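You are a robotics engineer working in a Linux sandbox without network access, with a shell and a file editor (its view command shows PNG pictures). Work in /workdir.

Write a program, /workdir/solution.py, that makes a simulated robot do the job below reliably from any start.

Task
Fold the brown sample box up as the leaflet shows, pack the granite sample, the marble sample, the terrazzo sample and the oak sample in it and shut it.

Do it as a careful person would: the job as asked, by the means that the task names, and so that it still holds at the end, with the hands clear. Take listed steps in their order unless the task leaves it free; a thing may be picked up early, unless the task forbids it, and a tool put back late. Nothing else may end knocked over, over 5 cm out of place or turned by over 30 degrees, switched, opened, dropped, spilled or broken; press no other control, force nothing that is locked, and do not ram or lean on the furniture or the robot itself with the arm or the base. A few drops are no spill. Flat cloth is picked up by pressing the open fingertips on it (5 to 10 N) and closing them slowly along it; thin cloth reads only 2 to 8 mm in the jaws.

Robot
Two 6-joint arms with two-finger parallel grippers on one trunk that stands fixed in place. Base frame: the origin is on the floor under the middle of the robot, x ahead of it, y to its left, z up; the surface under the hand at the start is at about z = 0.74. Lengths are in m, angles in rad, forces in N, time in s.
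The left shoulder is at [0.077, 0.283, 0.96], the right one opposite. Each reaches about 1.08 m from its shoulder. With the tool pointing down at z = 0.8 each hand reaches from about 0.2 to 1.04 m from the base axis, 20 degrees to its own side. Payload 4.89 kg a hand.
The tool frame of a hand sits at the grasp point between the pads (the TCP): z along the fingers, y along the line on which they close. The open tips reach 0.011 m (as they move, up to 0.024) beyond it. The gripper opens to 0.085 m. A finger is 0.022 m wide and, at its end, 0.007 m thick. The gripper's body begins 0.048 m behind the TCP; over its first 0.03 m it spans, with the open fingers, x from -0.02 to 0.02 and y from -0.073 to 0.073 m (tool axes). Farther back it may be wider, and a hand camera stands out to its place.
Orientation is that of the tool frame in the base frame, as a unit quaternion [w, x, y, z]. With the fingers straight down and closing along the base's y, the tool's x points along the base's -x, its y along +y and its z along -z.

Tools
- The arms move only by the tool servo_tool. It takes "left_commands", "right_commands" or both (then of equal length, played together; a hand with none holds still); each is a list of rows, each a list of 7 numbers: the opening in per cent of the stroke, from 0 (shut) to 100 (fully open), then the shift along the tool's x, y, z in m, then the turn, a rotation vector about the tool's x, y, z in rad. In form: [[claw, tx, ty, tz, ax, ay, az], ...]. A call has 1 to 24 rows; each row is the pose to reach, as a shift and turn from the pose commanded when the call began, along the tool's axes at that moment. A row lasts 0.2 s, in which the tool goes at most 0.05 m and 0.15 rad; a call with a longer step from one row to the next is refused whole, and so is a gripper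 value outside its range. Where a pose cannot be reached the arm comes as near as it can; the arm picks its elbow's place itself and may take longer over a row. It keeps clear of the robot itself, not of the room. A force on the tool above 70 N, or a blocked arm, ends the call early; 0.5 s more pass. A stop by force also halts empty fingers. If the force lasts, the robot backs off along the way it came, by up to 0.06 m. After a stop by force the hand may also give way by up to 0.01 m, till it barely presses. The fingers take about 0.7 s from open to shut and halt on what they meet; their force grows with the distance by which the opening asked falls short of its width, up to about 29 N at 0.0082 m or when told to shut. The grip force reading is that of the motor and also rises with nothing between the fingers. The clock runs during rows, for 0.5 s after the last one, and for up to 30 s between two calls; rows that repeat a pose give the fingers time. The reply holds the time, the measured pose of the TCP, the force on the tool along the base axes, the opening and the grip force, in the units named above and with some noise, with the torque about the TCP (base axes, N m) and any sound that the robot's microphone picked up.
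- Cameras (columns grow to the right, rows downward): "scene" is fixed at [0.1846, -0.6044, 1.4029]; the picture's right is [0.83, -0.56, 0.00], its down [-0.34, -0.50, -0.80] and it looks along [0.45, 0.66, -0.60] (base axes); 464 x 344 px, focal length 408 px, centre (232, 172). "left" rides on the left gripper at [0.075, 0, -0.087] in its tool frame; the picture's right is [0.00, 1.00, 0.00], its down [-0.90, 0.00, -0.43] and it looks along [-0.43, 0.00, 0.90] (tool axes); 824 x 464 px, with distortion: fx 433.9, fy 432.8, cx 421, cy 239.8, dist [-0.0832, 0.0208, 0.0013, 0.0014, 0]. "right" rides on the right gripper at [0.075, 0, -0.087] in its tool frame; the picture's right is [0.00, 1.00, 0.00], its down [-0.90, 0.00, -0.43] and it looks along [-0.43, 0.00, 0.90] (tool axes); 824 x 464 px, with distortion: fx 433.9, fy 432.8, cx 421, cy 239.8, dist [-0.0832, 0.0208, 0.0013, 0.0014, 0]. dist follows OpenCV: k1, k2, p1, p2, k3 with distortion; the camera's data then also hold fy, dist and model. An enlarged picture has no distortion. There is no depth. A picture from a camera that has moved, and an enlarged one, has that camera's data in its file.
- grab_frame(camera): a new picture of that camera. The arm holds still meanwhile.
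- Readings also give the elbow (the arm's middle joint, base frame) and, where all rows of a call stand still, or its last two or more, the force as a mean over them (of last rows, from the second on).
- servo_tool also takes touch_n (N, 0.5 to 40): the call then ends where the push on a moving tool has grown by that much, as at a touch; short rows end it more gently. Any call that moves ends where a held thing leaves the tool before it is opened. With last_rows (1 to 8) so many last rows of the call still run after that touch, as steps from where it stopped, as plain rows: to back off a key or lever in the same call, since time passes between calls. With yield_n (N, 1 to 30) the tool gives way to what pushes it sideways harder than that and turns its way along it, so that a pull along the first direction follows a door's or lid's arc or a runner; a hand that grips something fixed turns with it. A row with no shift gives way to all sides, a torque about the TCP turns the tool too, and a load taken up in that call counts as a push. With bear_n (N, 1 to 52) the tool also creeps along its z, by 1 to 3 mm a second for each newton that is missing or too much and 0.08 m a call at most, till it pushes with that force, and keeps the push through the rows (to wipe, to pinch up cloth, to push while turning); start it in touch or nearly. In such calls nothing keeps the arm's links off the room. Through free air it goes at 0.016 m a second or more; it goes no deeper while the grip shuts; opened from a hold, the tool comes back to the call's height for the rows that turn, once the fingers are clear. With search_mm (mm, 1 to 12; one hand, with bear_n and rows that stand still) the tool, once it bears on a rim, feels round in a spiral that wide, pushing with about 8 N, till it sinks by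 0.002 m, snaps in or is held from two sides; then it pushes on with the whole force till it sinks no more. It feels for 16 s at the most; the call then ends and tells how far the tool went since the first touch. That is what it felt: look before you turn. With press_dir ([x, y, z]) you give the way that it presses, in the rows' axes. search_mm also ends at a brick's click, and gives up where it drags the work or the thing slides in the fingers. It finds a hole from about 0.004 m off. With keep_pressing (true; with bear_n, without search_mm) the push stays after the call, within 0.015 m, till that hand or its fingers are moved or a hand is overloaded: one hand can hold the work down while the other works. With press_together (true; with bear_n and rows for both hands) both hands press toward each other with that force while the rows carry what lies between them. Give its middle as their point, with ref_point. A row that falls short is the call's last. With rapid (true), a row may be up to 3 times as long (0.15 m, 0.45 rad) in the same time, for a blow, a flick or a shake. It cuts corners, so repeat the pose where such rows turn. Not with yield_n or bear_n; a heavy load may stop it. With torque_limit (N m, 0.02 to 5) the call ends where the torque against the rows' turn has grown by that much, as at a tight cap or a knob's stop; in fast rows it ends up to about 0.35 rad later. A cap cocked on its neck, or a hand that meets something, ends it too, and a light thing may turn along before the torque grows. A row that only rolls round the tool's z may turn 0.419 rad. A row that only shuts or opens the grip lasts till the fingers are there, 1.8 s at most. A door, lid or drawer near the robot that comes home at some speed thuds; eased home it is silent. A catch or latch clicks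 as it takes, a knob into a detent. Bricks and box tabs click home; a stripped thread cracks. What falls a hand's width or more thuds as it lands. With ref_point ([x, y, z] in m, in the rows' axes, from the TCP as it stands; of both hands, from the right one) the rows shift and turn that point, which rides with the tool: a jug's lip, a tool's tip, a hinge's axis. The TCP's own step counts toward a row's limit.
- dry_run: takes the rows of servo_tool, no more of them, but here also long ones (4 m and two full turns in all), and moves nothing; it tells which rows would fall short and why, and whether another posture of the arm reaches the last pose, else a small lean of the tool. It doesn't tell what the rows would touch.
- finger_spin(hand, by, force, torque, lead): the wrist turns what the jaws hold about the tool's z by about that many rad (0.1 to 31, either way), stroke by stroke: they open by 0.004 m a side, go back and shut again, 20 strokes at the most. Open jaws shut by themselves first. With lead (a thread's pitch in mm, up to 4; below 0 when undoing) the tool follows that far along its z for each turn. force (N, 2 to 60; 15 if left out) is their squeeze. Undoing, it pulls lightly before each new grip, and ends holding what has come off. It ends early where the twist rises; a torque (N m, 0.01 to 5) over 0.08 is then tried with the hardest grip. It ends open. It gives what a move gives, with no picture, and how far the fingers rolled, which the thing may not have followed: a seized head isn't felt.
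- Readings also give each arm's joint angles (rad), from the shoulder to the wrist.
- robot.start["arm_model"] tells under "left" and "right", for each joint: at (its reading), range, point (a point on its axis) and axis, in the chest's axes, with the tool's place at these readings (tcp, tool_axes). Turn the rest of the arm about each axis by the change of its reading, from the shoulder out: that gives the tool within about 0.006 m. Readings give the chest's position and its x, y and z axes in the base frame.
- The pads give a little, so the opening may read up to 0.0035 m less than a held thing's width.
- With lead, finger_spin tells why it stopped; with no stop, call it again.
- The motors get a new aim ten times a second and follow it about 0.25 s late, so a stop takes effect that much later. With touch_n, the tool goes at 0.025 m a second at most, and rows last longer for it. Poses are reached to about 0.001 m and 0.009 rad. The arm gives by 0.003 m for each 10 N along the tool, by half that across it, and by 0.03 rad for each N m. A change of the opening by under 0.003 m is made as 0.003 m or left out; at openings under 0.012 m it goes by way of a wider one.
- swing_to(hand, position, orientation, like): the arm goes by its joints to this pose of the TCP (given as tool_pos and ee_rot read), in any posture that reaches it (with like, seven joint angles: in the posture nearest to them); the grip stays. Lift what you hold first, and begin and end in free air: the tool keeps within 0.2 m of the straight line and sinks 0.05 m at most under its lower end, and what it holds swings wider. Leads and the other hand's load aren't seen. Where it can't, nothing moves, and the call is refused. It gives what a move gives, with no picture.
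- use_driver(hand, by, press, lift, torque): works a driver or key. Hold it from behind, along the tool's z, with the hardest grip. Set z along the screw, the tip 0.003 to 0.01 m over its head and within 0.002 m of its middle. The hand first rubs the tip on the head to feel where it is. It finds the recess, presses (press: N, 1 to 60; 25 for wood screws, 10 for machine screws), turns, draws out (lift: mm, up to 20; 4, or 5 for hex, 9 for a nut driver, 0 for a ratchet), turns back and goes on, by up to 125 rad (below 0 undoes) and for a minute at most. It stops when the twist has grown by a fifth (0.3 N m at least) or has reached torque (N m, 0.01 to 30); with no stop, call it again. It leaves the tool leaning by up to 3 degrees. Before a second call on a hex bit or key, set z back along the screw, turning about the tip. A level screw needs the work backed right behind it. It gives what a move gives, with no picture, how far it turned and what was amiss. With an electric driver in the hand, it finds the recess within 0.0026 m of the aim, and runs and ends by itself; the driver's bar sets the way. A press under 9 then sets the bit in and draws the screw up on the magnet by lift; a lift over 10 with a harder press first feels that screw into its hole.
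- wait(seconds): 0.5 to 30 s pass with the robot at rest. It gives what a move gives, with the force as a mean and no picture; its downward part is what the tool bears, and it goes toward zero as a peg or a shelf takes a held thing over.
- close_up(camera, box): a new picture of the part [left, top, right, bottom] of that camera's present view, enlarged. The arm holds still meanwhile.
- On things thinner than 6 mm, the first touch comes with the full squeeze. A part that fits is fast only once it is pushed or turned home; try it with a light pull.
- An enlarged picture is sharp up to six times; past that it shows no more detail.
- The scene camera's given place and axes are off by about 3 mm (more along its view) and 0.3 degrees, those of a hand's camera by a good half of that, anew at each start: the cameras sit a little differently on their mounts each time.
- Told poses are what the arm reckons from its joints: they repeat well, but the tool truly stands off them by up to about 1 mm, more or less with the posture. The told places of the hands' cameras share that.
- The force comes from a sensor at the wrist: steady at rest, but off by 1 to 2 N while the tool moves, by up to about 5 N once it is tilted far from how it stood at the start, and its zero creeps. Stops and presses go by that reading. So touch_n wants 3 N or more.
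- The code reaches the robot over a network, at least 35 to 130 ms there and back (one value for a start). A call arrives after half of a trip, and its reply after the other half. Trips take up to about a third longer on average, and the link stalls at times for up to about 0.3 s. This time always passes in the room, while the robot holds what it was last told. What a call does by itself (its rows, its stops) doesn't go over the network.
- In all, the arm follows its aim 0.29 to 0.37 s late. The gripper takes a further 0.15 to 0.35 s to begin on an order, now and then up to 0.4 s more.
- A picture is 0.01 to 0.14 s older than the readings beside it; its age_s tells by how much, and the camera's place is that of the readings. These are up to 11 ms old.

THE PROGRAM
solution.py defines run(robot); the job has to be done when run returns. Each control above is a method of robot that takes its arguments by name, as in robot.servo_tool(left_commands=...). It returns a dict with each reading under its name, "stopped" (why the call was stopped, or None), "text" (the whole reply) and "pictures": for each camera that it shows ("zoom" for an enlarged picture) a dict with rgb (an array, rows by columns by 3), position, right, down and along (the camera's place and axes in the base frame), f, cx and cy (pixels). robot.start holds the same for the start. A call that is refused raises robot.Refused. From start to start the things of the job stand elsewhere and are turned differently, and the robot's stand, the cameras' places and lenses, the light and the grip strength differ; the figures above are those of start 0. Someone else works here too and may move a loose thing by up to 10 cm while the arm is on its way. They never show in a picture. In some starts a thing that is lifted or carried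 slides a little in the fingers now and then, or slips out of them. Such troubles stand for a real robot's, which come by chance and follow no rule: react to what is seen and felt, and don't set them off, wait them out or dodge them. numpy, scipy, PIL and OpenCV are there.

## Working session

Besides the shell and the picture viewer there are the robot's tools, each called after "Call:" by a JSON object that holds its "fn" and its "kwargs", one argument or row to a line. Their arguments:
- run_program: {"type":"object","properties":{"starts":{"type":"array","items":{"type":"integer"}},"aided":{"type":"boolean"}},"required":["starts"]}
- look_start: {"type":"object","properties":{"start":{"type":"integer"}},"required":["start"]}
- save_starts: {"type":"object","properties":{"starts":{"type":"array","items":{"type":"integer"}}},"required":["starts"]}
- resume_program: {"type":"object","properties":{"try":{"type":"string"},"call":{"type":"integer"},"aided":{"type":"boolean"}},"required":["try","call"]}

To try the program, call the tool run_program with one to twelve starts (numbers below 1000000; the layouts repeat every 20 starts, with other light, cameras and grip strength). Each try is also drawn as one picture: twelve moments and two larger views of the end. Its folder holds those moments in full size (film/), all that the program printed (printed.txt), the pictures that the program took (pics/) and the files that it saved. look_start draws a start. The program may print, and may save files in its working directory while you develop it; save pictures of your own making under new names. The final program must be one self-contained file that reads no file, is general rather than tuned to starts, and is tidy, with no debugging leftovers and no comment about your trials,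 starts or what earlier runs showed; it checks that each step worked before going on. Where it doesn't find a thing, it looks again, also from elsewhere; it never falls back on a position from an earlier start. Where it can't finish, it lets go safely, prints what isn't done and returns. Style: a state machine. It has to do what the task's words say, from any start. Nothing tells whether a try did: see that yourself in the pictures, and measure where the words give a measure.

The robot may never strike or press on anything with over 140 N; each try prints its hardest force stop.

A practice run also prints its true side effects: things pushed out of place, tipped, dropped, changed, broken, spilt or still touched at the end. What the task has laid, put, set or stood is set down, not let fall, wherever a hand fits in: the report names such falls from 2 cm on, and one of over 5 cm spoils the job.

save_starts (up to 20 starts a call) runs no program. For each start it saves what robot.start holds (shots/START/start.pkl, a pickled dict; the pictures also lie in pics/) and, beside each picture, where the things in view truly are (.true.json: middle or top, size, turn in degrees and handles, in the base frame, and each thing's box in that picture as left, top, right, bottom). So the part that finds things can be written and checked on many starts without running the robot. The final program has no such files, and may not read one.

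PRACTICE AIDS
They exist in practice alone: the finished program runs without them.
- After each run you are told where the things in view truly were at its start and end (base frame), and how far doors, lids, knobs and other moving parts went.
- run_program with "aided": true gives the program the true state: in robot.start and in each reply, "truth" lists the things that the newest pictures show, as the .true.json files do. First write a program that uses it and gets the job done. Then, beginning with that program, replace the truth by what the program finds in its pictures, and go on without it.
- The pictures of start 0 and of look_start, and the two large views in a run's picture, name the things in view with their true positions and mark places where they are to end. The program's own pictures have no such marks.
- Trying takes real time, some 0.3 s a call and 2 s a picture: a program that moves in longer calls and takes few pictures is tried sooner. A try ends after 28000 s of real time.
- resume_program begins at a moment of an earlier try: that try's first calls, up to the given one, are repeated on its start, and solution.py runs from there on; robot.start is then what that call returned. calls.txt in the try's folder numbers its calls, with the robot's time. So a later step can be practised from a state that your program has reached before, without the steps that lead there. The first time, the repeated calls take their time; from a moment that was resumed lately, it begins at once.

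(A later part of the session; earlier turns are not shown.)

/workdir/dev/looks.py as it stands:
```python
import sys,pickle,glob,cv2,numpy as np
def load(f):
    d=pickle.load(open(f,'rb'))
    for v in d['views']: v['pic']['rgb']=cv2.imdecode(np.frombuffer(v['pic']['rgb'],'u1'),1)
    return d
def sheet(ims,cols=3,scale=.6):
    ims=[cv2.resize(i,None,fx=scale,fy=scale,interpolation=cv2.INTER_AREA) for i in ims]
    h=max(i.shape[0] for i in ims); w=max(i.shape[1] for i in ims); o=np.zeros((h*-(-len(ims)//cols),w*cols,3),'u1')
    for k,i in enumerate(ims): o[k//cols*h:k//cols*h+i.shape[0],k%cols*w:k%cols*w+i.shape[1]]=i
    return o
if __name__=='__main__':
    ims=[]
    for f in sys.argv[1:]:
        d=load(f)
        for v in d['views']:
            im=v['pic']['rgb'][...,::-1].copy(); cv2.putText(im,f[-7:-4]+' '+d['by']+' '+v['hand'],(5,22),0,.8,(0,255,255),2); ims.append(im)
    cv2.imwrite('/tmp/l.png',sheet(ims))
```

```bash
cd /workdir && sed -n 1,290p src/d_job.py
```

```text
# ------------------------------------------------------------------ the job

SIDES = [("side", FAR), ("side", NEAR)]
EARS = [("front ear", NEAR), ("front ear", FAR), ("back ear", FAR), ("back ear", NEAR)]
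WINGS = [("wing", FAR), ("wing", NEAR)]
ROLL = ["front", "top", "inner"]
COVER = ["back", "lid"]
# Places of the left hand from which it looks over the table; the right hand mirrors them.
STATIONS = [(420, 240, 1090), (640, 240, 1060), (480, 430, 1060), (740, 370, 1080), (540, 130, 1070)]
Carry = namedtuple("Carry", "hand take put height detour")
CREEP = 6  # seconds for which a fold is held, so that the card springs back less


class Job:
    """The state machine. Each state looks whether its step is done; if so it names the next
    state, if not it does the step and names itself."""

    def __init__(self, robot):
        self.rig = Rig(robot)
        self.sight = Sight(self.rig)

    def run(self):
        state, visits = self.survey, Counter()
        while state and visits[state] < 12:
            visits[state] += 1
            try:
                state = state()
            except Snag as snag:
                print(f"{state.__name__}: {snag}")
                self.back_off()
        if state:
            self.back_off()
            print(f"not done: {state.__name__.replace('_', ' ')}, and the steps after it")
        if len(self.sight.packed) < len(SAMPLE_NAMES):
            print("not packed:", ", ".join(name for name in SAMPLE_NAMES if name not in self.sight.packed.values()))

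    # ---- what all states share

    @property
    def box(self):
        return self.sight.box

    @property
    def folds(self):
        return self.sight.folds

    @property
    def front(self):
        return self.rig.right if self.box.sense > 0 else self.rig.left

    @property
    def rear(self):
        return self.other(self.front)

    def other(self, hand):
        return self.rig.left if hand is self.rig.right else self.rig.right

    def own(self, hand):
        """The direction, in the box's frame, of a hand's own side."""
        return -V if hand is self.front else V

    def nudge(self, hand, shift, gap=None):
        return hand.shifted(self.box.axes @ shift, gap)

    def over_the_top(self, hand, goal):
        """A way to a pose that crosses above the box; a wound wrist turns the long way round."""
        level = box_points(self.box, self.folds, 200)[:, 2].max() + 55
        level = max(level, TABLE + 84, min(hand.aim.point[2], goal.point[2]))
        start, end = (p._replace(point=vec(*p.point[:2], max(level, p.point[2]))) for p in (hand.aim, goal))
        short = between(start, end, 0.5)
        long = short._replace(axes=short.axes @ turn(Z * 180))
        unwind = not hand.reaches(short, end) and hand.reaches(long, end)
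        return [start, long if unwind else short, end, goal]

    def travel(self, goals):
        self.rig.move({hand: self.over_the_top(hand, goal) for hand, goal in goals.items()})

    def lookout(self, hand, u=-55, z=290):
        return self.box.pose(vec(u, 0, z) + 130 * self.own(hand), gap=85)

    def look(self, panels=(), hands=None):
        """Measure the box's place and these folds with the cameras of the free hands; both also note the samples."""
        hands = hands or self.rig.hands
        for spot in ((), (-20, 340), (-90, 340)):
            self.travel({hand: self.lookout(hand, *spot) for hand in hands})
            views = [self.sight.take(hand) for hand in hands]
            if self.sight.follow(views, panels):
                if len(views) > 1:
                    self.sight.spot_samples(views)
                return
        raise Snag("the box does not look as it should")

    def back_off(self):
        """Let go of everything and draw both hands back along their fingers."""
        for hand in self.rig.hands:
            with suppress(Snag):
                hand.ease_off()
                if hand.gap > 2:
                    hand.set_gap(min(85, hand.gap + 35))
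            if hand.aim.point[2] < TABLE + 240:
                with suppress(Snag):
                    hand.move(hand.shifted(-60 * hand.aim.axes[:, 2]), step=12)

    def pin_pose(self, hand, spot, height):
        axes = leaning(self.own(hand), 30, self.own(hand))
        return self.box.pose(spot + Z * height, axes, tip_edge(axes, -Z), 0)

    def pin(self, hand, spot, newtons=52, brace=0 * U):
        """Press the box's floor on the table with one hand, braced to a side, and look at it with the other."""
        helper = self.other(hand)
        self.travel({hand: self.pin_pose(hand, spot, 70), helper: self.lookout(helper)})
        hand.approach(self.pin_pose(hand, spot, CARD + 7))
        hand.move(self.pin_pose(hand, spot, CARD - 0.33 * newtons), step=5, dwell=1)
        if not hand.bear(self.box.axes @ brace - Z * newtons, 3.5, alone=True):
            raise Snag("nothing to press on")
        self.look(hands=[helper])
        if np.linalg.norm(self.box.where(hand.pose, tip_edge(self.box.axes.T @ hand.aim.axes, -Z))[:2] - spot[:2]) > 25:
            raise Snag("the box has been moved")

    def unpin(self, hand):
        hand.ease_off()
        hand.move(self.nudge(hand, Z * 6), step=5)

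    def pinch_pose(self, hand, s, reach, lean, height=0, gap=None):
        axes = leaning(self.own(hand), lean, self.own(hand))
        return self.box.pose(vec(s * SIDE_U, 0, 28 + height) + reach * self.own(hand), axes, gap=gap)

    def pinch(self, hand, s, reach, lean):
        """Take a side wall between the fingers, which stands it upright, and look with the other hand."""
        helper = self.other(hand)
        out = self.box.axes @ U * s * 30 * cos(self.folds["side", s])
        above, low = (self.pinch_pose(hand, s, reach, lean, height, 44) for height in (50, 0))
        self.travel({hand: above._replace(point=above.point + out), helper: self.lookout(helper)})
        hand.approach(low._replace(point=low.point + out))
        hand.move(low, low._replace(gap=0), step=5, dwell=3)
        if not 1.5 < hand.gap < 7:
            raise Snag("the side wall is not between the fingers")

    def unpinch(self, hand):
        hand.ease_off()
        hand.set_gap(44)
        hand.move(self.nudge(hand, Z * 50))

    # ---- finding the things

    def overview(self, x, y, z):
        self.rig.move({hand: [Pose(vec(x, side * y, z), DOWN, 85)] for hand, side in zip(self.rig.hands, (1, -1))})
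        return [self.sight.take(hand) for hand in self.rig.hands]

    def find_samples(self):
        for station in STATIONS:
            if len(self.sight.loose) + len(self.sight.packed) < len(SAMPLE_NAMES):
                self.sight.spot_samples(self.overview(*station))

    def survey(self):
        """Find the blank, true the cameras on it, and find the samples and the leaflet."""
        views = self.overview(*STATIONS[0])
        for station in STATIONS[1:]:
            views = views[-2:] + self.overview(*station)
            if self.sight.find_blank(views):
                break
        else:
            raise Snag("the blank is not in sight")
        close = []
        for hand in self.rig.hands:
            helper = self.other(hand)
            self.rig.move({helper: [self.box.pose(vec(-60, 0, 290) + 300 * self.own(helper))]})
            for angle in (70, 0, -70):
                camera = self.box.axes.T @ -swing(U, V if hand is self.rig.right else -V, angle)
                hand.move(self.box.pose(vec(-20, 20, 250), pointing(-Z, camera)))
                close.append(self.sight.take(hand))
        if not self.sight.calibrate(close):
            raise Snag("the pictures of the blank do not agree")
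        self.sight.find_leaflet(views + close)
        self.sight.spot_samples(views + close)
        self.rig.move({hand: [self.lookout(hand)] for hand in self.rig.hands})
        self.find_samples()
        return self.raise_sides

    # ---- leaflet step 2: the sides

    def pry_pose(self, outward, point):
        """An upright finger whose tip touches that point from outside."""
        axes = leaning(outward, -1, -U if abs(outward @ U) > 0.5 else outward)
        return self.box.pose(point, axes, tip_edge(axes, -outward), 0)

    def pry(self, hand, hinge, outward, length, start, top):
        """Press a fingertip against a panel's edge and lift it along its arc by friction."""
        edge = hinge + length * swing(outward, Z, start)
        beside = vec(*edge[:2], max(0, edge[2] - 10)) + 6 * outward
        self.travel({hand: self.pry_pose(outward, beside + Z * 60)})
        hand.approach(self.pry_pose(outward, beside + Z * 6))
        hand.move(self.pry_pose(outward, beside - outward - Z * 1.7), step=3, dwell=1)
        if beside[2] == 0:
            hand.bear(-Z * 4.5, 1.3)
        hand.move(self.nudge(hand, -12.5 * outward), step=3, dwell=1)
        if start < 10 and not hand.bear(self.box.axes @ outward * -21, 2):
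            raise Snag("the finger found no edge")

        def rise(angle):
            return (length - 8) * swing(outward, Z, angle) + Z * 0.4 * min(angle, 4)

        for end, pace in ((max(36, start + 6), 1.5), (top, 3)):  # slowly while the crease gives way
            angles = np.linspace(start, end, int((end - start) / pace) + 1)[1:]
            hand.move(*[self.nudge(hand, rise(angle) - rise(start)) for angle in angles], step=5)
            start = end
            if end < top and hand.force @ self.box.axes @ swing(outward, Z, end) < 2:
                raise Snag("the edge slipped off the finger")

    def side_room(self, s, hand, reach):
        spot = vec(s * SIDE_U, 0, MID) + reach * self.own(hand)
        way = [self.pry_pose(s * U, spot + s * U * (WALL + 6) + Z * z) for z in (60, 0)]
        way.append(self.pry_pose(s * U, on_panel(spot, s * U, Z, 136, 37)))
        holder = self.other(hand)
        starts = {hand: way[:1], holder: [self.pin_pose(holder, 25 * self.own(holder), 0)]}
        return self.rig.margin({hand: way}, self.sight.obstacles(), starts=starts)

    def raise_sides(self):
        self.look(SIDES)
        todo = [side for side in SIDES if self.folds[side] < 68]
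        if not todo:
            return self.fold_ears
        s = todo[0][1]
        options = [(hand, reach) for reach in (30, 5, 55, 70) for hand in (self.front, self.rear)]
        (hand, reach), room = best(options, lambda option: self.side_room(s, *option), enough=4)
        if room < 2:
            return self.make_room
        holder = self.other(hand)
        self.pin(holder, 25 * self.own(holder), brace=8 * s * U)
        hinge, outward = vec(s * SIDE_U, 0, MID) + reach * self.own(hand), s * U
        angle = self.folds["side", s]

        def arc(t):
            return self.pry_pose(outward, on_panel(hinge, outward, Z, t, np.interp(t, [56, 90], [43, 37])))

        if angle < 45:
            self.pry(hand, hinge - Z * MID, outward, WALL, angle, 56)
            angle = 60
        else:
            start = on_panel(hinge, outward, Z, angle, 40) + outward * 18
            self.travel({hand: self.pry_pose(outward, start + Z * 60)})
            hand.approach(self.pry_pose(outward, start))
        hand.move(*map(arc, np.linspace(angle, 136, 14)), step=7)
        self.rig.wait(CREEP)
        hand.move(self.nudge(hand, 20 * outward + Z * 15), self.nudge(hand, 40 * outward + Z * 50), step=10)
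        self.folds["side", s] = 78
        self.unpin(holder)
        return self.raise_sides

    def make_room(self):
        """Slide the blank away from what keeps the fingers from its edges."""
        clear = self.sight.obstacles()
        flat = box_points(self.box, self.folds, 15)
        shifts = [r * swing(U, V, a) for r in (20, 35) for a in range(0, 360, 30)]
        shift = max(shifts, key=lambda s: clear.query(flat + self.box.axes @ s)[0].min() - 0.2 * np.linalg.norm(s))
        hand = self.front
        self.pin(hand, 60 * V, newtons=15)
        hand.move(self.nudge(hand, shift * 1.1), step=5, dwell=1)
        self.unpin(hand)
        return self.raise_sides

    # ---- leaflet step 3: the ears

    def fold_ears(self):
        self.look(SIDES + EARS)
        todo = [ear for ear in EARS if self.folds[ear] < 75]
        if not todo:
            return self.raise_front
        for ear in todo:
            self.fold_ear(*ear)
        return self.fold_ears

    def fold_ear(self, kind, s):
        hand = self.front if kind == "front ear" else self.rear
        holder, outward = self.other(hand), self.own(hand)
        self.pinch(holder, s, 30, 30)
        rest, self.folds["side", s] = self.folds["side", s], 90
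        self.look(hands=[hand])
        hinge = vec(s * SIDE_U, 0, 30) + EAR_V * outward

        def arc(t, height=0):
            normal = -swing(-s * U, -outward, t)
            girth = max(np.abs(normal) @ vec(11, 7, 0), np.abs(normal) @ vec(7.5, 18, 0))
            return self.box.pose(on_panel(hinge, outward, -s * U, t, 34) + girth * normal + Z * height, gap=0)

        self.travel({hand: arc(-15, 45)})
        hand.approach(arc(-15))
        hand.move(*map(arc, np.linspace(-15, 155, 15)), step=12)
        self.rig.wait(CREEP)
        hand.move(*map(arc, np.linspace(155, 70, 7)), arc(70, 50), step=15)
```

```bash
cd /workdir && sed -n 290,520p src/d_job.py
```

```text
        hand.move(*map(arc, np.linspace(155, 70, 7)), arc(70, 50), step=15)
        self.unpinch(holder)
        self.folds.update({(kind, s): 88, ("side", s): rest})

    # ---- leaflet steps 4 and 5: the front wall

    def front_edge(self, u):
        return vec(u, -193 if 26 < abs(u) < 78 else -190, 0)

    def front_room(self, u):
        way = [self.pry_pose(-V, self.front_edge(u) - 6 * V + Z * z) for z in (60, 0)]
        starts = {self.front: way[:1], self.rear: [self.pin_pose(self.rear, vec(0.5 * u, 45, 0), 0)]}
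        return self.rig.margin({self.front: way}, self.sight.obstacles(), starts=starts)

    def raise_front(self):
        self.look(ROLL)
        if self.folds["front"] > 30:
            return self.roll_front
        u, room = best((0, 15, -15, 52, -52), self.front_room, enough=4)
        if room < 2:
            return self.make_room
        hand = self.front
        self.pin(self.rear, vec(0.5 * u, 45, 0), brace=-8 * V)

        def push(lean, point):
            axes = leaning(-V, lean, -V)
            return self.box.pose(point, axes, tip() - 11 * U, 0)

        def under(wall, bend):
            knee = vec(u, -WALL_V, MID) + 52 * swing(-V, Z, wall)
            return on_panel(knee, -V, Z, wall + bend, 38)

        if self.folds["inner"] + self.folds["top"] < 14:
            self.pry(hand, vec(u, -139, 0), -V, -139 - self.front_edge(u)[1], self.folds["inner"] + self.folds["top"], 59)
            radial = swing(-V, Z, 59)
            hand.move(self.nudge(hand, 10 * radial), self.nudge(hand, 10 * radial - 30 * V), step=10)
        else:
            self.travel({hand: push(30, vec(u, -200, 70))})
        hand.move(push(30, vec(u, -200, 45)), push(30, vec(u, -198, 12)), step=15)
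        hand.move(push(30, vec(u, -175, 13)), step=6)
        path = ((5, 28), (15, 33), (30, 33), (45, 33), (60, 31), (75, 30), (90, 30))
        hand.move(*[push(30 * max(0, 1 - wall / 70), under(wall, bend)) for wall, bend in path], step=8)
        self.rig.wait(CREEP / 2)
        hand.move(push(0, under(75, 30)), push(0, under(60, 30)), push(0, under(60, 30) - 45 * V + Z * 10), step=15)
        self.folds.update(front=44, top=4, inner=21)
        self.unpin(self.rear)
        return self.raise_front

    def roll_pose(self, u, finger, v, z, lean, gap):
        """The pose that puts the tip of the inner (1) or outer (-1) finger at a point."""
        return self.box.pose(vec(u, v, z), leaning(-V, lean, -U), tip(gap) + V * finger * gap / 2, gap)

    def ridge_pose(self, s, slant, camera, z):
        """The edge of the fingertips lies across the rolled wall's ridge."""
        toward = swing(V, s * U, slant)
        axes = leaning(toward, 35, camera * np.cross(toward, Z))
        return self.box.pose(vec(60 * s, -81, z), axes, tip_edge(axes, -Z), 0)

    def roll_room(self, option):
        s = option[0]
        ways = {self.front: [self.roll_pose(-45 * s, 0, -83, 15, 0, 10)],
                self.rear: [self.ridge_pose(*option, z) for z in (90, 45)]}
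        return self.rig.margin(ways, self.sight.obstacles(), starts={hand: way[:1] for hand, way in ways.items()})

    def roll_front(self):
        """Roll the inner wall over between the open fingers, squeeze it flat and push its tabs home."""
        self.look(ROLL)
        if self.folds["front"] > 80:
            return self.raise_lid
        options = [(s, slant, camera) for slant in (39, 25, 55) for s, camera in ((FAR, -1), (NEAR, 1), (NEAR, -1))]
        option, _ = best(options, self.roll_room, enough=10)
        hand, presser, u = self.front, self.rear, -45 * option[0]
        self.pin(presser, vec(0, 45, 0), newtons=42)
        if sum(self.folds[name] for name in ROLL) < 120:
            finger, lean = 1, 25
            path = [(-180, 90), (-165, 62), (-135, 74), (-103, 82), (-85, 84), (-74, 81), (-66, 75), (-64, 67), (-64, 53)]
        else:  # it has been rolled before and has sprung back part of the way
            finger, lean = -1, 35
            path = [(-150, 75), (-140, 45)] + [on_panel(-WALL_V * V, -V, Z, t, 44)[1:] for t in (40, 55, 70, 90)]
        way = [self.roll_pose(u, finger, v, z, lean, 32) for v, z in path]
        self.travel({hand: way[0]})
        hand.move(way[1], dwell=2)
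        hand.tare()
        hand.move(*way[2:], step=7)
        for v, z, lean, gap in ((-93, 40, 12, 32), (-91, 36, 0, 32), (-90.5, 29, 0, 29), (-89.5, 22, 0, 24),
                                (-88.5, 17, 0, 17), (-88.3, 17, 0, 10.5)):
            hand.move(self.roll_pose(u, -1, v, z, lean, gap), step=4, dwell=2)
        hand.move(self.roll_pose(u, 0, -83.1, 15, 0, 7), step=4, dwell=2)
        if not 7 < hand.gap < 12:
            raise Snag("the rolled wall is not between the fingers")
        self.unpin(presser)
        presser.move(self.nudge(presser, Z * 80), self.ridge_pose(*option, 90))
        presser.approach(self.ridge_pose(*option, 62))
        self.rig.clicked = False
        presser.move(self.ridge_pose(*option, 43), step=4, dwell=1)
        for newtons in (35, 46, 55, 55, 55, 55):
            presser.bear(-Z * newtons, 3)
            hand.bear(-Z * 14, 5)
            self.rig.wait(2)
            if self.rig.clicked:
                break
        hand.ease_off()
        hand.set_gap(50)
        if self.rig.clicked:
            presser.bear(-Z * 55, 3)
            self.rig.wait(CREEP)
            self.folds.update({side: 89 for side in SIDES}, front=90, top=86, inner=94)
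        presser.ease_off()
        presser.move(self.nudge(presser, Z * 30), self.nudge(presser, Z * 60 + V * 80), step=20)
        hand.move(self.nudge(hand, Z * 60), step=15)
        return self.roll_front

    # ---- leaflet steps 6 and 7: the lid

    def under_lid(self, back, lid, reach=185):
        axes = leaning(V, np.interp(back + lid, [20, 138], [30, 10]), V)
        hinge, along, inward = lid_axes(back, lid)
        return self.box.pose(hinge + reach * along - MID * inward, axes, tip() - 11 * U, 0)

    def hold_tray(self, way):
        """Hold the tray by the side wall that leaves the rear hand most room for its way."""
        def room(option):
            grip = self.pinch_pose(self.front, option[0], 45, option[1], gap=3)
            starts = {self.front: [grip], self.rear: way[:1]}
            return self.rig.margin({self.front: [grip], self.rear: way}, self.sight.obstacles(), starts=starts)

        (s, lean), _ = best(product((NEAR, FAR), (40, 30)), room, enough=12)
        self.pinch(self.front, s, 45, lean)

    def raise_lid(self):
        self.look(COVER)
        if self.folds["back"] > 28:
            return self.fold_wings
        hand, holder = self.rear, self.front
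        path = ((15, 12), (30, 12), (45, 12), (60, 11), (75, 10), (90, 10), (90, 22), (90, 35), (90, 48))
        self.hold_tray([self.under_lid(*p) for p in path])
        self.look(hands=[hand])
        level, pivot = holder.aim, self.box.to_base(vec(0, -WALL_V - MID, 0))

        def tipped(angle):
            axes = turn(np.cross(self.box.axes @ V, Z) * angle)
            return Pose(pivot + axes @ (level.point - pivot), axes @ level.axes, None)

        beyond = self.under_lid(0, 0, 222)
        self.travel({hand: beyond._replace(point=beyond.point + Z * 100)})
        holder.move(tipped(5), tipped(10), step=10, twist=2)
        hand.approach(beyond._replace(point=beyond.point + Z * 42))
        hand.move(self.under_lid(10, 0, 188), step=15)
        holder.move(tipped(5), tipped(0), step=10, twist=2)
        holder.bear(-Z * 18, 4)
        hand.move(*[self.under_lid(*p) for p in path], step=20)
        self.rig.wait(CREEP)
        hand.move(*[self.under_lid(*p) for p in ((88, 35), (75, 28), (60, 24), (45, 20), (36, 18))], step=25)
        hand.move(self.nudge(hand, Z * 90))
        self.folds.update(back=43, lid=23)
        self.unpinch(holder)
        return self.raise_lid

    def wing_pose(self, s, camera, angle, height=0, gap=None):
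        """The fingers reach down along the lid and hold a wing that is folded by that angle."""
        hinge, along, inward = lid_axes(self.folds["back"], self.folds["lid"])
        wing = swing(s * U, inward, angle)
        point = hinge + s * WING_U * U + (108 + height) * along + 29 * wing
        return self.box.pose(point, pointing(-swing(along, wing, 10), camera * wing), gap=gap)

    def wing_way(self, s, camera):
        return [self.wing_pose(s, camera, *p) for p in ((60, 140, 60), (0, 140), (0, 0), (54, 0, 3), (108, 0))]

    def flap_pose(self, back, lid, angle, height=0, gap=None):
        hinge, along, inward = lid_axes(back, lid)
        flap = swing(along, inward, angle)
        return self.box.pose(hinge + LID * along + (12 + height) * flap, pointing(-flap, -U), gap=gap)

    def grip_card(self, hand):
        hand.set_gap(0)
        if not 1.5 < hand.gap < 5:
            raise Snag("the card is not between the fingers")

    def fold_wings(self):
        self.look(COVER + WINGS)
        todo = [s for kind, s in WINGS if self.folds[kind, s] < 50]
        if not todo:
            return self.fold_flap
        hand = self.rear
        self.hold_tray(self.wing_way(todo[0], -todo[0]))
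        for s in todo:
            self.look(COVER, [hand])
            camera, _ = best((-s, s), lambda c: self.rig.margin({hand: self.wing_way(s, c)}, self.sight.obstacles()), 6)
            start = self.folds["wing", s]
            self.travel({hand: self.wing_pose(s, camera, 60, 140, 60)})
            hand.move(self.wing_pose(s, camera, start, 140), self.wing_pose(s, camera, start, 60))
            hand.approach(self.wing_pose(s, camera, start))
            self.grip_card(hand)
            hand.move(*[self.wing_pose(s, camera, t) for t in np.linspace(start, 108, 10)], twist=6)
            self.rig.wait(CREEP)
            hand.move(*[self.wing_pose(s, camera, t) for t in (90, 75, 63)])
            hand.set_gap(24)
            hand.move(self.wing_pose(s, camera, 63, 140))
            self.folds["wing", s] = 62
        self.unpinch(self.front)
        return self.fold_wings

    def fold_flap(self):
        self.look(COVER + ["flap"])
        if self.folds["flap"] > 48:
            return self.pack
        hand = self.rear
        # The lid is leant back meanwhile, so that the wrist need not swing far over the tray.
        path = ((40, 22, 25), (38, 19, 50), (37, 17, 75), (35, 16, 90), (35, 16, 108))
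        self.hold_tray([self.flap_pose(*p, gap=3) for p in path])
        self.look(COVER, [hand])
        back, lid, start = (self.folds[name] for name in COVER + ["flap"])
        self.travel({hand: self.flap_pose(back, lid, start, 70, 60)})
        hand.approach(self.flap_pose(back, lid, start))
        self.grip_card(hand)
        hand.move(*[self.flap_pose(*p) for p in path if p[2] > start], step=15, twist=6)
        self.rig.wait(CREEP)
        hand.move(self.flap_pose(35, 16, 85), self.flap_pose(back, lid, 63), step=20)
        hand.set_gap(30)
        hand.move(self.flap_pose(back, lid, 63, 60))
        self.folds["flap"] = 61
        self.look(hands=[hand])
        self.unpinch(self.front)
        return self.fold_flap
```

```bash
cd /workdir && cat src/e_job.py dev/vt.py dev/st.py
```

```text
    # ---- packing

    def grasp_pose(self, place, width, flip, height=0, gap=None):
        """The jaws span that side of a sample at a place, with the camera to the one or the other end."""
        across = U if width == SAMPLE[0] else V
        return place.pose(Z * (3 + height), pointing(-Z, flip * np.cross(across, Z)), tip(width), gap)

    def carry_way(self, grasp, drop, height, detour):
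        """From a grasp up to that height, by the detour's points and round with the wrist, to above the slot."""
        spots = [grasp.point] + [self.box.to_base(point) for point in detour] + [drop.point]
        shares = [0] + [0.5] * len(detour) + [1]
        return [Pose(vec(*spot[:2], grasp.point[2] + height), between(grasp, drop, share).axes, grasp.gap)
                for spot, share in zip(spots, shares)]

    def plan_carry(self, sample, slot):
        """The lowest way on which a hand can take a sample to a slot, or None."""
        goal, width = self.sight.in_slot(slot), slot.width
        obstacles = self.sight.obstacles(but=sample, with_box=True)
        if obstacles.query(sample_points(goal))[0].min() < 3.5:
            return None
        corners = np.array(list(product((-15, 0, 15), (-1, 0, 1), (tip(width)[2] - 7,), (13,))), float)
        load = corners * vec(1.2, width / 2 - 12, 1, 1)
        place = self.box.from_base(sample.origin)
        detours = [[]] + [[vec(u, place[1], 0), vec(u, 40, 0)] for u in (175, 205, -190) if place[1] > 60]
        for hand in sorted(self.rig.hands, key=lambda h: -self.own(h) @ place):
            park = {self.other(hand): [self.parking(self.other(hand))]}

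            def room(way, load=None):
                return self.rig.margin({hand: way}, obstacles, load, {hand: way[:1], **park})

            takes = [f for f in (1, -1) if room([self.grasp_pose(sample, width, f, h, width + 18) for h in (90, 0)]) > 2]
            puts = [f for f in (1, -1) if room([self.grasp_pose(goal, width, f, h, width + 8) for h in (90, 8)]) > 0]
            for height, detour, take, put in product((80, 110, 150, 200, 250), detours, takes, puts):
                grasp, drop = self.grasp_pose(sample, width, take, gap=width), self.grasp_pose(goal, width, put, 65)
                twist = np.linalg.norm(turn_between(grasp.axes, drop.axes))
                if twist < 150 and room(self.carry_way(grasp, drop, height, detour) + [drop], load) > 6:
                    return Carry(hand, take, put, height, detour)
        return None

    def parking(self, hand):
        return self.box.pose(vec(-60, 0, 290) + 300 * self.own(hand), gap=0)

    def pack(self):
        self.look(COVER)
        self.find_samples()
        loose, packed = self.sight.loose, self.sight.packed
        if not loose or len(packed) == len(SAMPLE_NAMES):
            return self.tuck_wings
        vacant = [slot for slot in SLOTS if slot not in packed and (slot.layer == 0 or slot._replace(layer=0) in packed)]
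        strays = [sample for sample in loose if sample.origin[2] > TABLE]  # they have fallen into the box
        for slot, sample in product(vacant, strays or sorted(loose, key=lambda s: SAMPLE_NAMES.index(loose[s]))):
            plan = self.plan_carry(sample, slot)
            if plan:
                self.carry(sample, slot, plan)
                return self.pack
        if not strays:
            raise Snag("no sample can be taken to the box")
        u, v, _ = self.box.from_base(strays[0].origin)
        packed[Slot(u, v, 0, 0, strays[0].heading - self.box.heading)] = loose.pop(strays[0])
        return self.pack

    def take_sample(self, hand, sample, width, flip):
        """Look at a sample from close by and grip it."""
        self.travel({hand: self.grasp_pose(sample, width, flip, 90, 85), self.other(hand): self.parking(self.other(hand))})
        self.sight.spot_samples([self.sight.take(hand)])
        seen, nearness = best(list(self.sight.loose) or [self.box], lambda p: -np.linalg.norm(p.origin - sample.origin), 0)
        twist = (seen.heading - sample.heading + 90) % 180 - 90
        if seen not in self.sight.loose or nearness < -12 or abs(twist) > 15:
            raise Snag("the sample is not where it was")
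        place = Place(seen.x, seen.y, sample.heading + twist, height=seen.origin[2] - TABLE)
        hand.move(self.grasp_pose(place, width, flip, 30, width + 18))
        hand.approach(self.grasp_pose(place, width, flip))
        hand.set_gap(0)
        if abs(hand.gap - width) > 4:
            raise Snag("the sample is not between the fingers")
        return self.sight.loose.pop(seen)

    def set_down(self, hand, goal):
        """Lower the sample till it rests, which is early if it has slid in the fingers."""
        hand.tare()
        for newtons in (5, 8):
            hand.move(goal._replace(point=goal.point - Z * 5, gap=None), step=6, touch=newtons, carrying=True)
            if hand.pose.point[2] < goal.point[2] + 14:
                return
        raise Snag("something is in the sample's way")

    def carry(self, sample, slot, plan):
        hand = plan.hand
        name = self.take_sample(hand, sample, slot.width, plan.take)
        grasp, drop = hand.aim, self.grasp_pose(self.sight.in_slot(slot), slot.width, plan.put)
        way = self.carry_way(grasp, drop, plan.height, plan.detour)
        try:
            hand.move(*way, drop._replace(point=drop.point + Z * 65), step=30, dwell=1, carrying=True)
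            self.set_down(hand, drop)
        except Snag:
            self.rig.wait(1)
            if hand.gap > slot.width / 2:  # still held: back to where it lay
                passed = np.argmin([np.linalg.norm(pose.point[:2] - hand.aim.point[:2]) for pose in way])
                hand.move(hand.shifted(Z * (way[0].point[2] - hand.aim.point[2])), *way[passed::-1], step=30, carrying=True)
                self.set_down(hand, grasp)
            raise
        hand.set_gap(hand.gap + 8)
        hand.move(self.nudge(hand, Z * 70), step=25)
        self.sight.packed[slot] = name

    # ---- leaflet step 8: shutting

    def wing_push(self, hand, s, lean, back, lid, out=0, height=0):
        """A finger's corner on the outer face of a wing, out mm from where it holds it tucked in."""
        toward = swing(Z, -V, 35) if hand is self.front and s == FAR else Z
        axes = pointing(-swing(toward, s * U, lean), -U)
        hinge, along, inward = lid_axes(back, lid)
        point = hinge + 120 * along + 23 * inward + s * U * (83.5 + out) + Z * height
        return self.box.pose(point, axes, tip() + vec(11 * s, 7, 0), 0)

    def tuck_wings(self):
        """Push both wings in and carry the lid over by them, till the side walls hold them."""
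        self.look(COVER)
        back, lid = self.folds["back"], self.folds["lid"]
        if back + lid > 130:
            return self.tuck_flap
        path = [(back, lid)] + [p for p in ((55, 27), (68, 31), (80, 36), (89, 42), (92, 49), (92, 58)) if p[0] > back + 5]

        def ways(option, stations):
            far, lean = option
            near = self.other(far)
            return {far: [self.wing_push(far, FAR, lean, *p) for p in stations],
                    near: [self.wing_push(near, NEAR, 20, *p) for p in stations]}

        def room(option):
            plan = ways(option, [(back, lid, 35, 90), (back, lid, 35)] + path + [(*path[-1], 25, 60)])
            return self.rig.margin(plan, self.sight.obstacles(), starts={hand: way[:1] for hand, way in plan.items()})

        options = [(self.front, 10), (self.rear, 15), (self.front, 6), (self.rear, 10), (self.front, 3), (self.rear, 6)]
        option, _ = best(options, room, enough=8)
        self.travel({hand: way[0] for hand, way in ways(option, [(back, lid, 35, 90)]).items()})
        self.rig.move(ways(option, [(back, lid, 35)]), step=20, dwell=1)
        for hand in self.rig.hands:
            hand.tare()
        self.rig.move(ways(option, path[:1]), step=5, dwell=1)
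        self.rig.move(ways(option, path[1:]), step=8, dwell=1)
        self.rig.move(ways(option, [(*path[-1], 15), (*path[-1], 25, 60)]), step=10)
        self.folds.update(back=86, lid=58)
        self.folds.update({wing: 88 for wing in WINGS})
        return self.tuck_wings

    def tuck_flap(self):
        """Lower the lid, back the box with one hand and guide the flap in behind the front wall with the other."""
        self.look(COVER + ["flap"])
        back, lid, flap = (self.folds[name] for name in COVER + ["flap"])
        if flap > 85 and lid > 70:
            return self.press_lid
        hand, backer, edge = self.front, self.rear, tip() - 11 * U

        def on_lid(back, lid, height=0):
            hinge, along, inward = lid_axes(back, lid)
            return self.box.pose(hinge + 45 * along - (MID + height) * inward, leaning(V, 15, V), edge, 0)

        def behind(v, z):
            return self.box.pose(vec(0, v, z), leaning(V, 15, V), edge, 0)

        def on_flap(lid, angle, height=0):
            hinge, along, inward = lid_axes(90, lid)
            point = on_panel(hinge + LID * along, along, inward, angle, 22) - height * swing(inward, -along, angle)
            return self.box.pose(point, leaning(-V, 40, -V), edge, 0)

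        self.travel({backer: on_lid(back, lid, 50), hand: on_flap(68, flap, 110)})
        backer.approach(on_lid(back, lid, 10))
        backer.move(on_lid(max(back, 89), min(lid, 58)), on_lid(89, 65), on_lid(89, 73), step=5, dwell=1)
        backer.move(on_lid(89, 73, 15), behind(108, 80), step=15)
        backer.approach(behind(104, 38))
        backer.move(behind(WALL_V + MID, 38), step=4)
        hand.move(on_flap(68, flap, 35))
        hand.approach(on_flap(68, flap, 12))
        path = [(68, flap)] + [(68, angle, -2) for angle in (75, 90, 104) if angle > flap] + [(73, 104, -2), (78, 103, -2)]
        hand.move(*[on_flap(*p) for p in path], step=4, dwell=1)
        hand.move(self.nudge(hand, -20 * V), self.nudge(hand, -40 * V + Z * 60), step=10)
        backer.move(self.nudge(backer, 15 * V), self.nudge(backer, 20 * V + Z * 60), step=15)
        self.folds.update(back=90, lid=78, flap=96)
        return self.tuck_flap

    def press_lid(self):
        """Press the lid down till it is flush with the rim."""
        self.look(["lid"])
        if self.folds["lid"] > 86:
            return None
        hand, spot = self.front, vec(0, -55, 0)
        self.travel({hand: self.pin_pose(hand, spot, 110)})
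        hand.tare()
        hand.move(self.pin_pose(hand, spot, RIM - 0.5), step=4, dwell=1, touch=12)
        if self.box.where(hand.pose)[2] > RIM + 18:  # the flap stands on the rim
            hand.move(self.nudge(hand, Z * 50), step=10)
            self.folds.update(lid=72, flap=76)
            return self.tuck_flap
        self.rig.wait(CREEP)
        hand.move(self.nudge(hand, Z * 20), step=10)
        self.folds.update(back=89, lid=91, flap=89)
        return self.press_lid


def run(robot):
    Job(robot).run()
"""offline test of the vision on look*.pkl"""
import sys,pickle,glob,time,os; sys.path.insert(0,'/workdir/dev'); os.chdir('/workdir')
from multiprocessing import Pool
import looks
exec(''.join(open('/workdir/src/'+f).read()+'\n' for f in('a_base.py','b_vision.py','c_robot.py')))
cv2.setNumThreads(1)
src=open('src/z_aid.py').read(); exec(src[src.index("SHORT="):src.index("class Spy")]); exec(src[src.index("def true_place"):src.index("RealSight=")])
np.set_printoptions(precision=1,suppress=True,linewidth=200)
def sn(n): return n[0].replace('front ear','fe').replace('back ear','be')[:2]+'NF'[n[1]>0] if isinstance(n,tuple) else n[:2]
class R: hands=['left','right']
def mk(s,v):
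    p=Pose(*v['pose']); return View(v['pic'],s.cameras[v['hand']],v['arms'] if 'arms' in v else placed(gripper_balls(p.gap),p.axes,p.point))
def draw(v,solids,layer):
    im=np.uint8(np.clip(np.exp(v.light)[...,None]*70+np.dstack([-layer,0*layer,layer]).clip(0)*70,0,255)).copy()
    px,hs=v.hulls(solids)
    for h in hs: cv2.polylines(im,[np.int32(px[h]*16)],True,(0,255,0),1,cv2.LINE_AA,4)
    return im
def truth(d):
    T={}
    for v in d['views']: T.update(v['truth'])
    return T
def err(s,T):
    if BX not in T: return np.zeros(3),{}
    b=true_place(T); f=true_folds(T,b.sense)
    return np.r_[b.from_base(s.box.origin)[:2],s.box.heading-b.heading],f
def one(run):
    out=[]; s=Sight(R); E=[]
    for f in sorted(glob.glob('runs/%s/look*.pkl'%run)):
        d=looks.load(f); vs=[mk(s,v) for v in d['views']]; T=truth(d); t=time.time(); pn=d.get('panels',[])
        q=[]; fb=Sight.fit_box
        s.fit_box=lambda *a,**k: (q.append(fb(s,*a,**k)),q[-1])[1]
        if d['kind']=='survey': ok=s.find_blank(vs)
        elif d['kind']=='calibrate': ok=s.calibrate(vs)
        elif d['kind']=='follow':
            s.folds={n:d['folds'][n] for n in CREASES}; ok=s.follow(vs,pn)
        else: continue
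        e,tf=err(s,T); fe={n:s.folds[n]-tf[n] for n in pn if n in tf}; E.append(e)
        bad=not ok or np.abs(e[:2]).max()>2 or abs(e[2])>1 or any(abs(x)>5 for x in fe.values()) or len(q)>2
        if bad or VERB: out.append('%s %s %s %s e%s q%s %s %.1fs'%(run[2:],f[-7:-4],d['kind'][0]+str(len(vs)),'' if ok else 'LOST',e,np.int32(q[-1]*100),' '.join('%s=%.0f%+.0f'%(sn(n),tf[n],x) for n,x in fe.items()),time.time()-t)+(' RELOC' if len(q)>2 else ''))
        if f[-7:-4] in SHOW: cv2.imwrite('/tmp/v%s.png'%f[-7:-4],looks.sheet([draw(v,box_solids(s.box,s.folds),v.card) for v in vs],2,1))
    E=np.array(E); out.append('%s mean %s sd %s cams %s'%(run,E.mean(0),E.std(0),[c.offset for c in s.cameras.values()]))
    return '\n'.join(out)
VERB='-v' in sys.argv; SHOW=[a[1:] for a in sys.argv if a.startswith('@')]
if __name__=='__main__':
    with Pool(2) as p:
        for o in p.imap(one,[a for a in sys.argv[1:] if a[0] not in '-@']): print(o)
import sys; sys.path.insert(0,'/workdir/dev')
import vt
from vt import *

def serr(found,T):
    o=''
    for p,n in found.items():
        t=T.get(n+' sample')
        o+=' %s(%.0f %.0f %.0f)'%(n[0],p.x-t['centre'][0]*1000,p.y-t['centre'][1]*1000,(p.heading-t['yaw']+90)%180-90) if t else ' %s?'%n
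    return o
def one(run):
    s=Sight(R); fs=sorted(glob.glob('runs/%s/look*.pkl'%run)); n=int(run.split('start')[1])%20
    ds=[looks.load(f) for f in fs[:2]]; a,b=[[mk(s,v) for v in d['views']] for d in ds]; T={**truth(ds[0]),**truth(ds[1])}
    ok=s.find_blank(a),s.calibrate(b); t=time.time(); s.spot_samples(a+b); found=s.loose; t1=time.time(); s.find_leaflet(a+b)
    y0,x0,y1,x1=np.array(LEAF[n])*1000; L=s.leaflet[s.leaflet[:,2]<741]
    o='%s %s e%s%s%s %.1fs'%(run,'' if all(ok) else ok,err(s,T)[0],serr(found,T),' MISSING' if len(found)!=4 else '',t1-t)
    o+=' leaf %s %s'%(np.int32(L[-1,:2]-(x0,y0)),np.int32(L[0,:2]-(x1,y1))) if len(L) else ' NO LEAF'
    if '-all' in sys.argv:
      for f in fs[2:]:
        d=looks.load(f); T.update(truth(d))
        if d['kind']=='refind' or (len(d['views'])==2 and f>=fs[0][:-7]+'030'):
            s.box=true_place(T); s.folds.update(true_folds(T,s.box.sense))
            s.spot_samples([mk(s,v) for v in d['views']]); o+='\n  %s %s %s %s'%(f[-7:-4],d.get('name',''),serr(s.loose,T),list(s.packed.values()))
            if d['kind']=='refind': s.packed[SLOTS[len(s.packed)]]=d['name']; s.loose={p:n for p,n in s.loose.items() if n!=d['name']}
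            if len(s.packed)==4 and d['kind']!='refind': break
    return o
if __name__=='__main__':
    with Pool(2) as p:
        for o in p.imap(one,[a for a in sys.argv[1:] if a[0] not in '-@']): print(o)
```

```bash
cd /workdir && export OMP_NUM_THREADS=1 OPENBLAS_NUM_THREADS=1 && nproc && ls runs | tail -30 && cat dev/looks.py && ls runs/034_start10 | head -50
```

```text
1
018_start16
019_start16
020_start16
021_start16
022_start16
023_start16
024_start16
025_start16
026_start16
027_start16
028_start16
029_start16
031_start0
031_start10
031_start12
031_start6
032_start1
032_start16
033_start0
033_start10
033_start12
033_start6
034_start0
034_start10
034_start12
034_start15
034_start2
034_start4
034_start6
034_start8
import sys,pickle,glob,cv2,numpy as np
def load(f):
    d=pickle.load(open(f,'rb'))
    for v in d['views']: v['pic']['rgb']=cv2.imdecode(np.frombuffer(v['pic']['rgb'],'u1'),1)
    return d
def sheet(ims,cols=3,scale=.6):
    ims=[cv2.resize(i,None,fx=scale,fy=scale,interpolation=cv2.INTER_AREA) for i in ims]
    h=max(i.shape[0] for i in ims); w=max(i.shape[1] for i in ims); o=np.zeros((h*-(-len(ims)//cols),w*cols,3),'u1')
    for k,i in enumerate(ims): o[k//cols*h:k//cols*h+i.shape[0],k%cols*w:k%cols*w+i.shape[1]]=i
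    return o
if __name__=='__main__':
    ims=[]
    for f in sys.argv[1:]:
        d=load(f)
        for v in d['views']:
            im=v['pic']['rgb'][...,::-1].copy(); cv2.putText(im,f[-7:-4]+' '+d['by']+' '+v['hand'],(5,22),0,.8,(0,255,255),2); ims.append(im)
    cv2.imwrite('/tmp/l.png',sheet(ims))
calls.txt
film
film.png
log.txt
look001.pkl
look002.pkl
look003.pkl
look004.pkl
look005.pkl
look006.pkl
look007.pkl
look008.pkl
look009.pkl
look010.pkl
look011.pkl
look012.pkl
look013.pkl
look014.pkl
look015.pkl
look016.pkl
look017.pkl
look018.pkl
look019.pkl
look020.pkl
look021.pkl
look022.pkl
look023.pkl
look024.pkl
look025.pkl
look026.pkl
look027.pkl
look028.pkl
look029.pkl
look030.pkl
look031.pkl
look032.pkl
look033.pkl
look034.pkl
look035.pkl
look036.pkl
look037.pkl
look038.pkl
look039.pkl
look040.pkl
look041.pkl
look042.pkl
look043.pkl
look044.pkl
look045.pkl
look046.pkl
```

```bash
cd /workdir && export OMP_NUM_THREADS=1 OPENBLAS_NUM_THREADS=1 && timeout 500 python3 dev/vt.py 034_start10 @001 @030
```

```text
4_start10 001 s4  e[-2.1 -1.5  0.6] q[29 28 38 15]  4.1s
4_start10 006 f1  e[-2.3 -0.1  0.1] q[85]  0.3s
4_start10 016 f2  e[-0.4 -0.6  0.4] q[96 94] fr=43-5 to=1+8 in=25+0 1.0s
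4_start10 030 f2  e[-0.6 -0.9  0.1] q[90 89] ba=39-1 li=23+1 fl=61-18 1.0s
034_start10 mean [-0.9 -0.5  0.2] sd [0.5 0.5 0.1] cams [array([-0.6,  0.8,  4.4, -0.2, -0.1,  0. ]), array([ 1. , -1.1, -0.4,  0.1,  0. , -0.1])]
```

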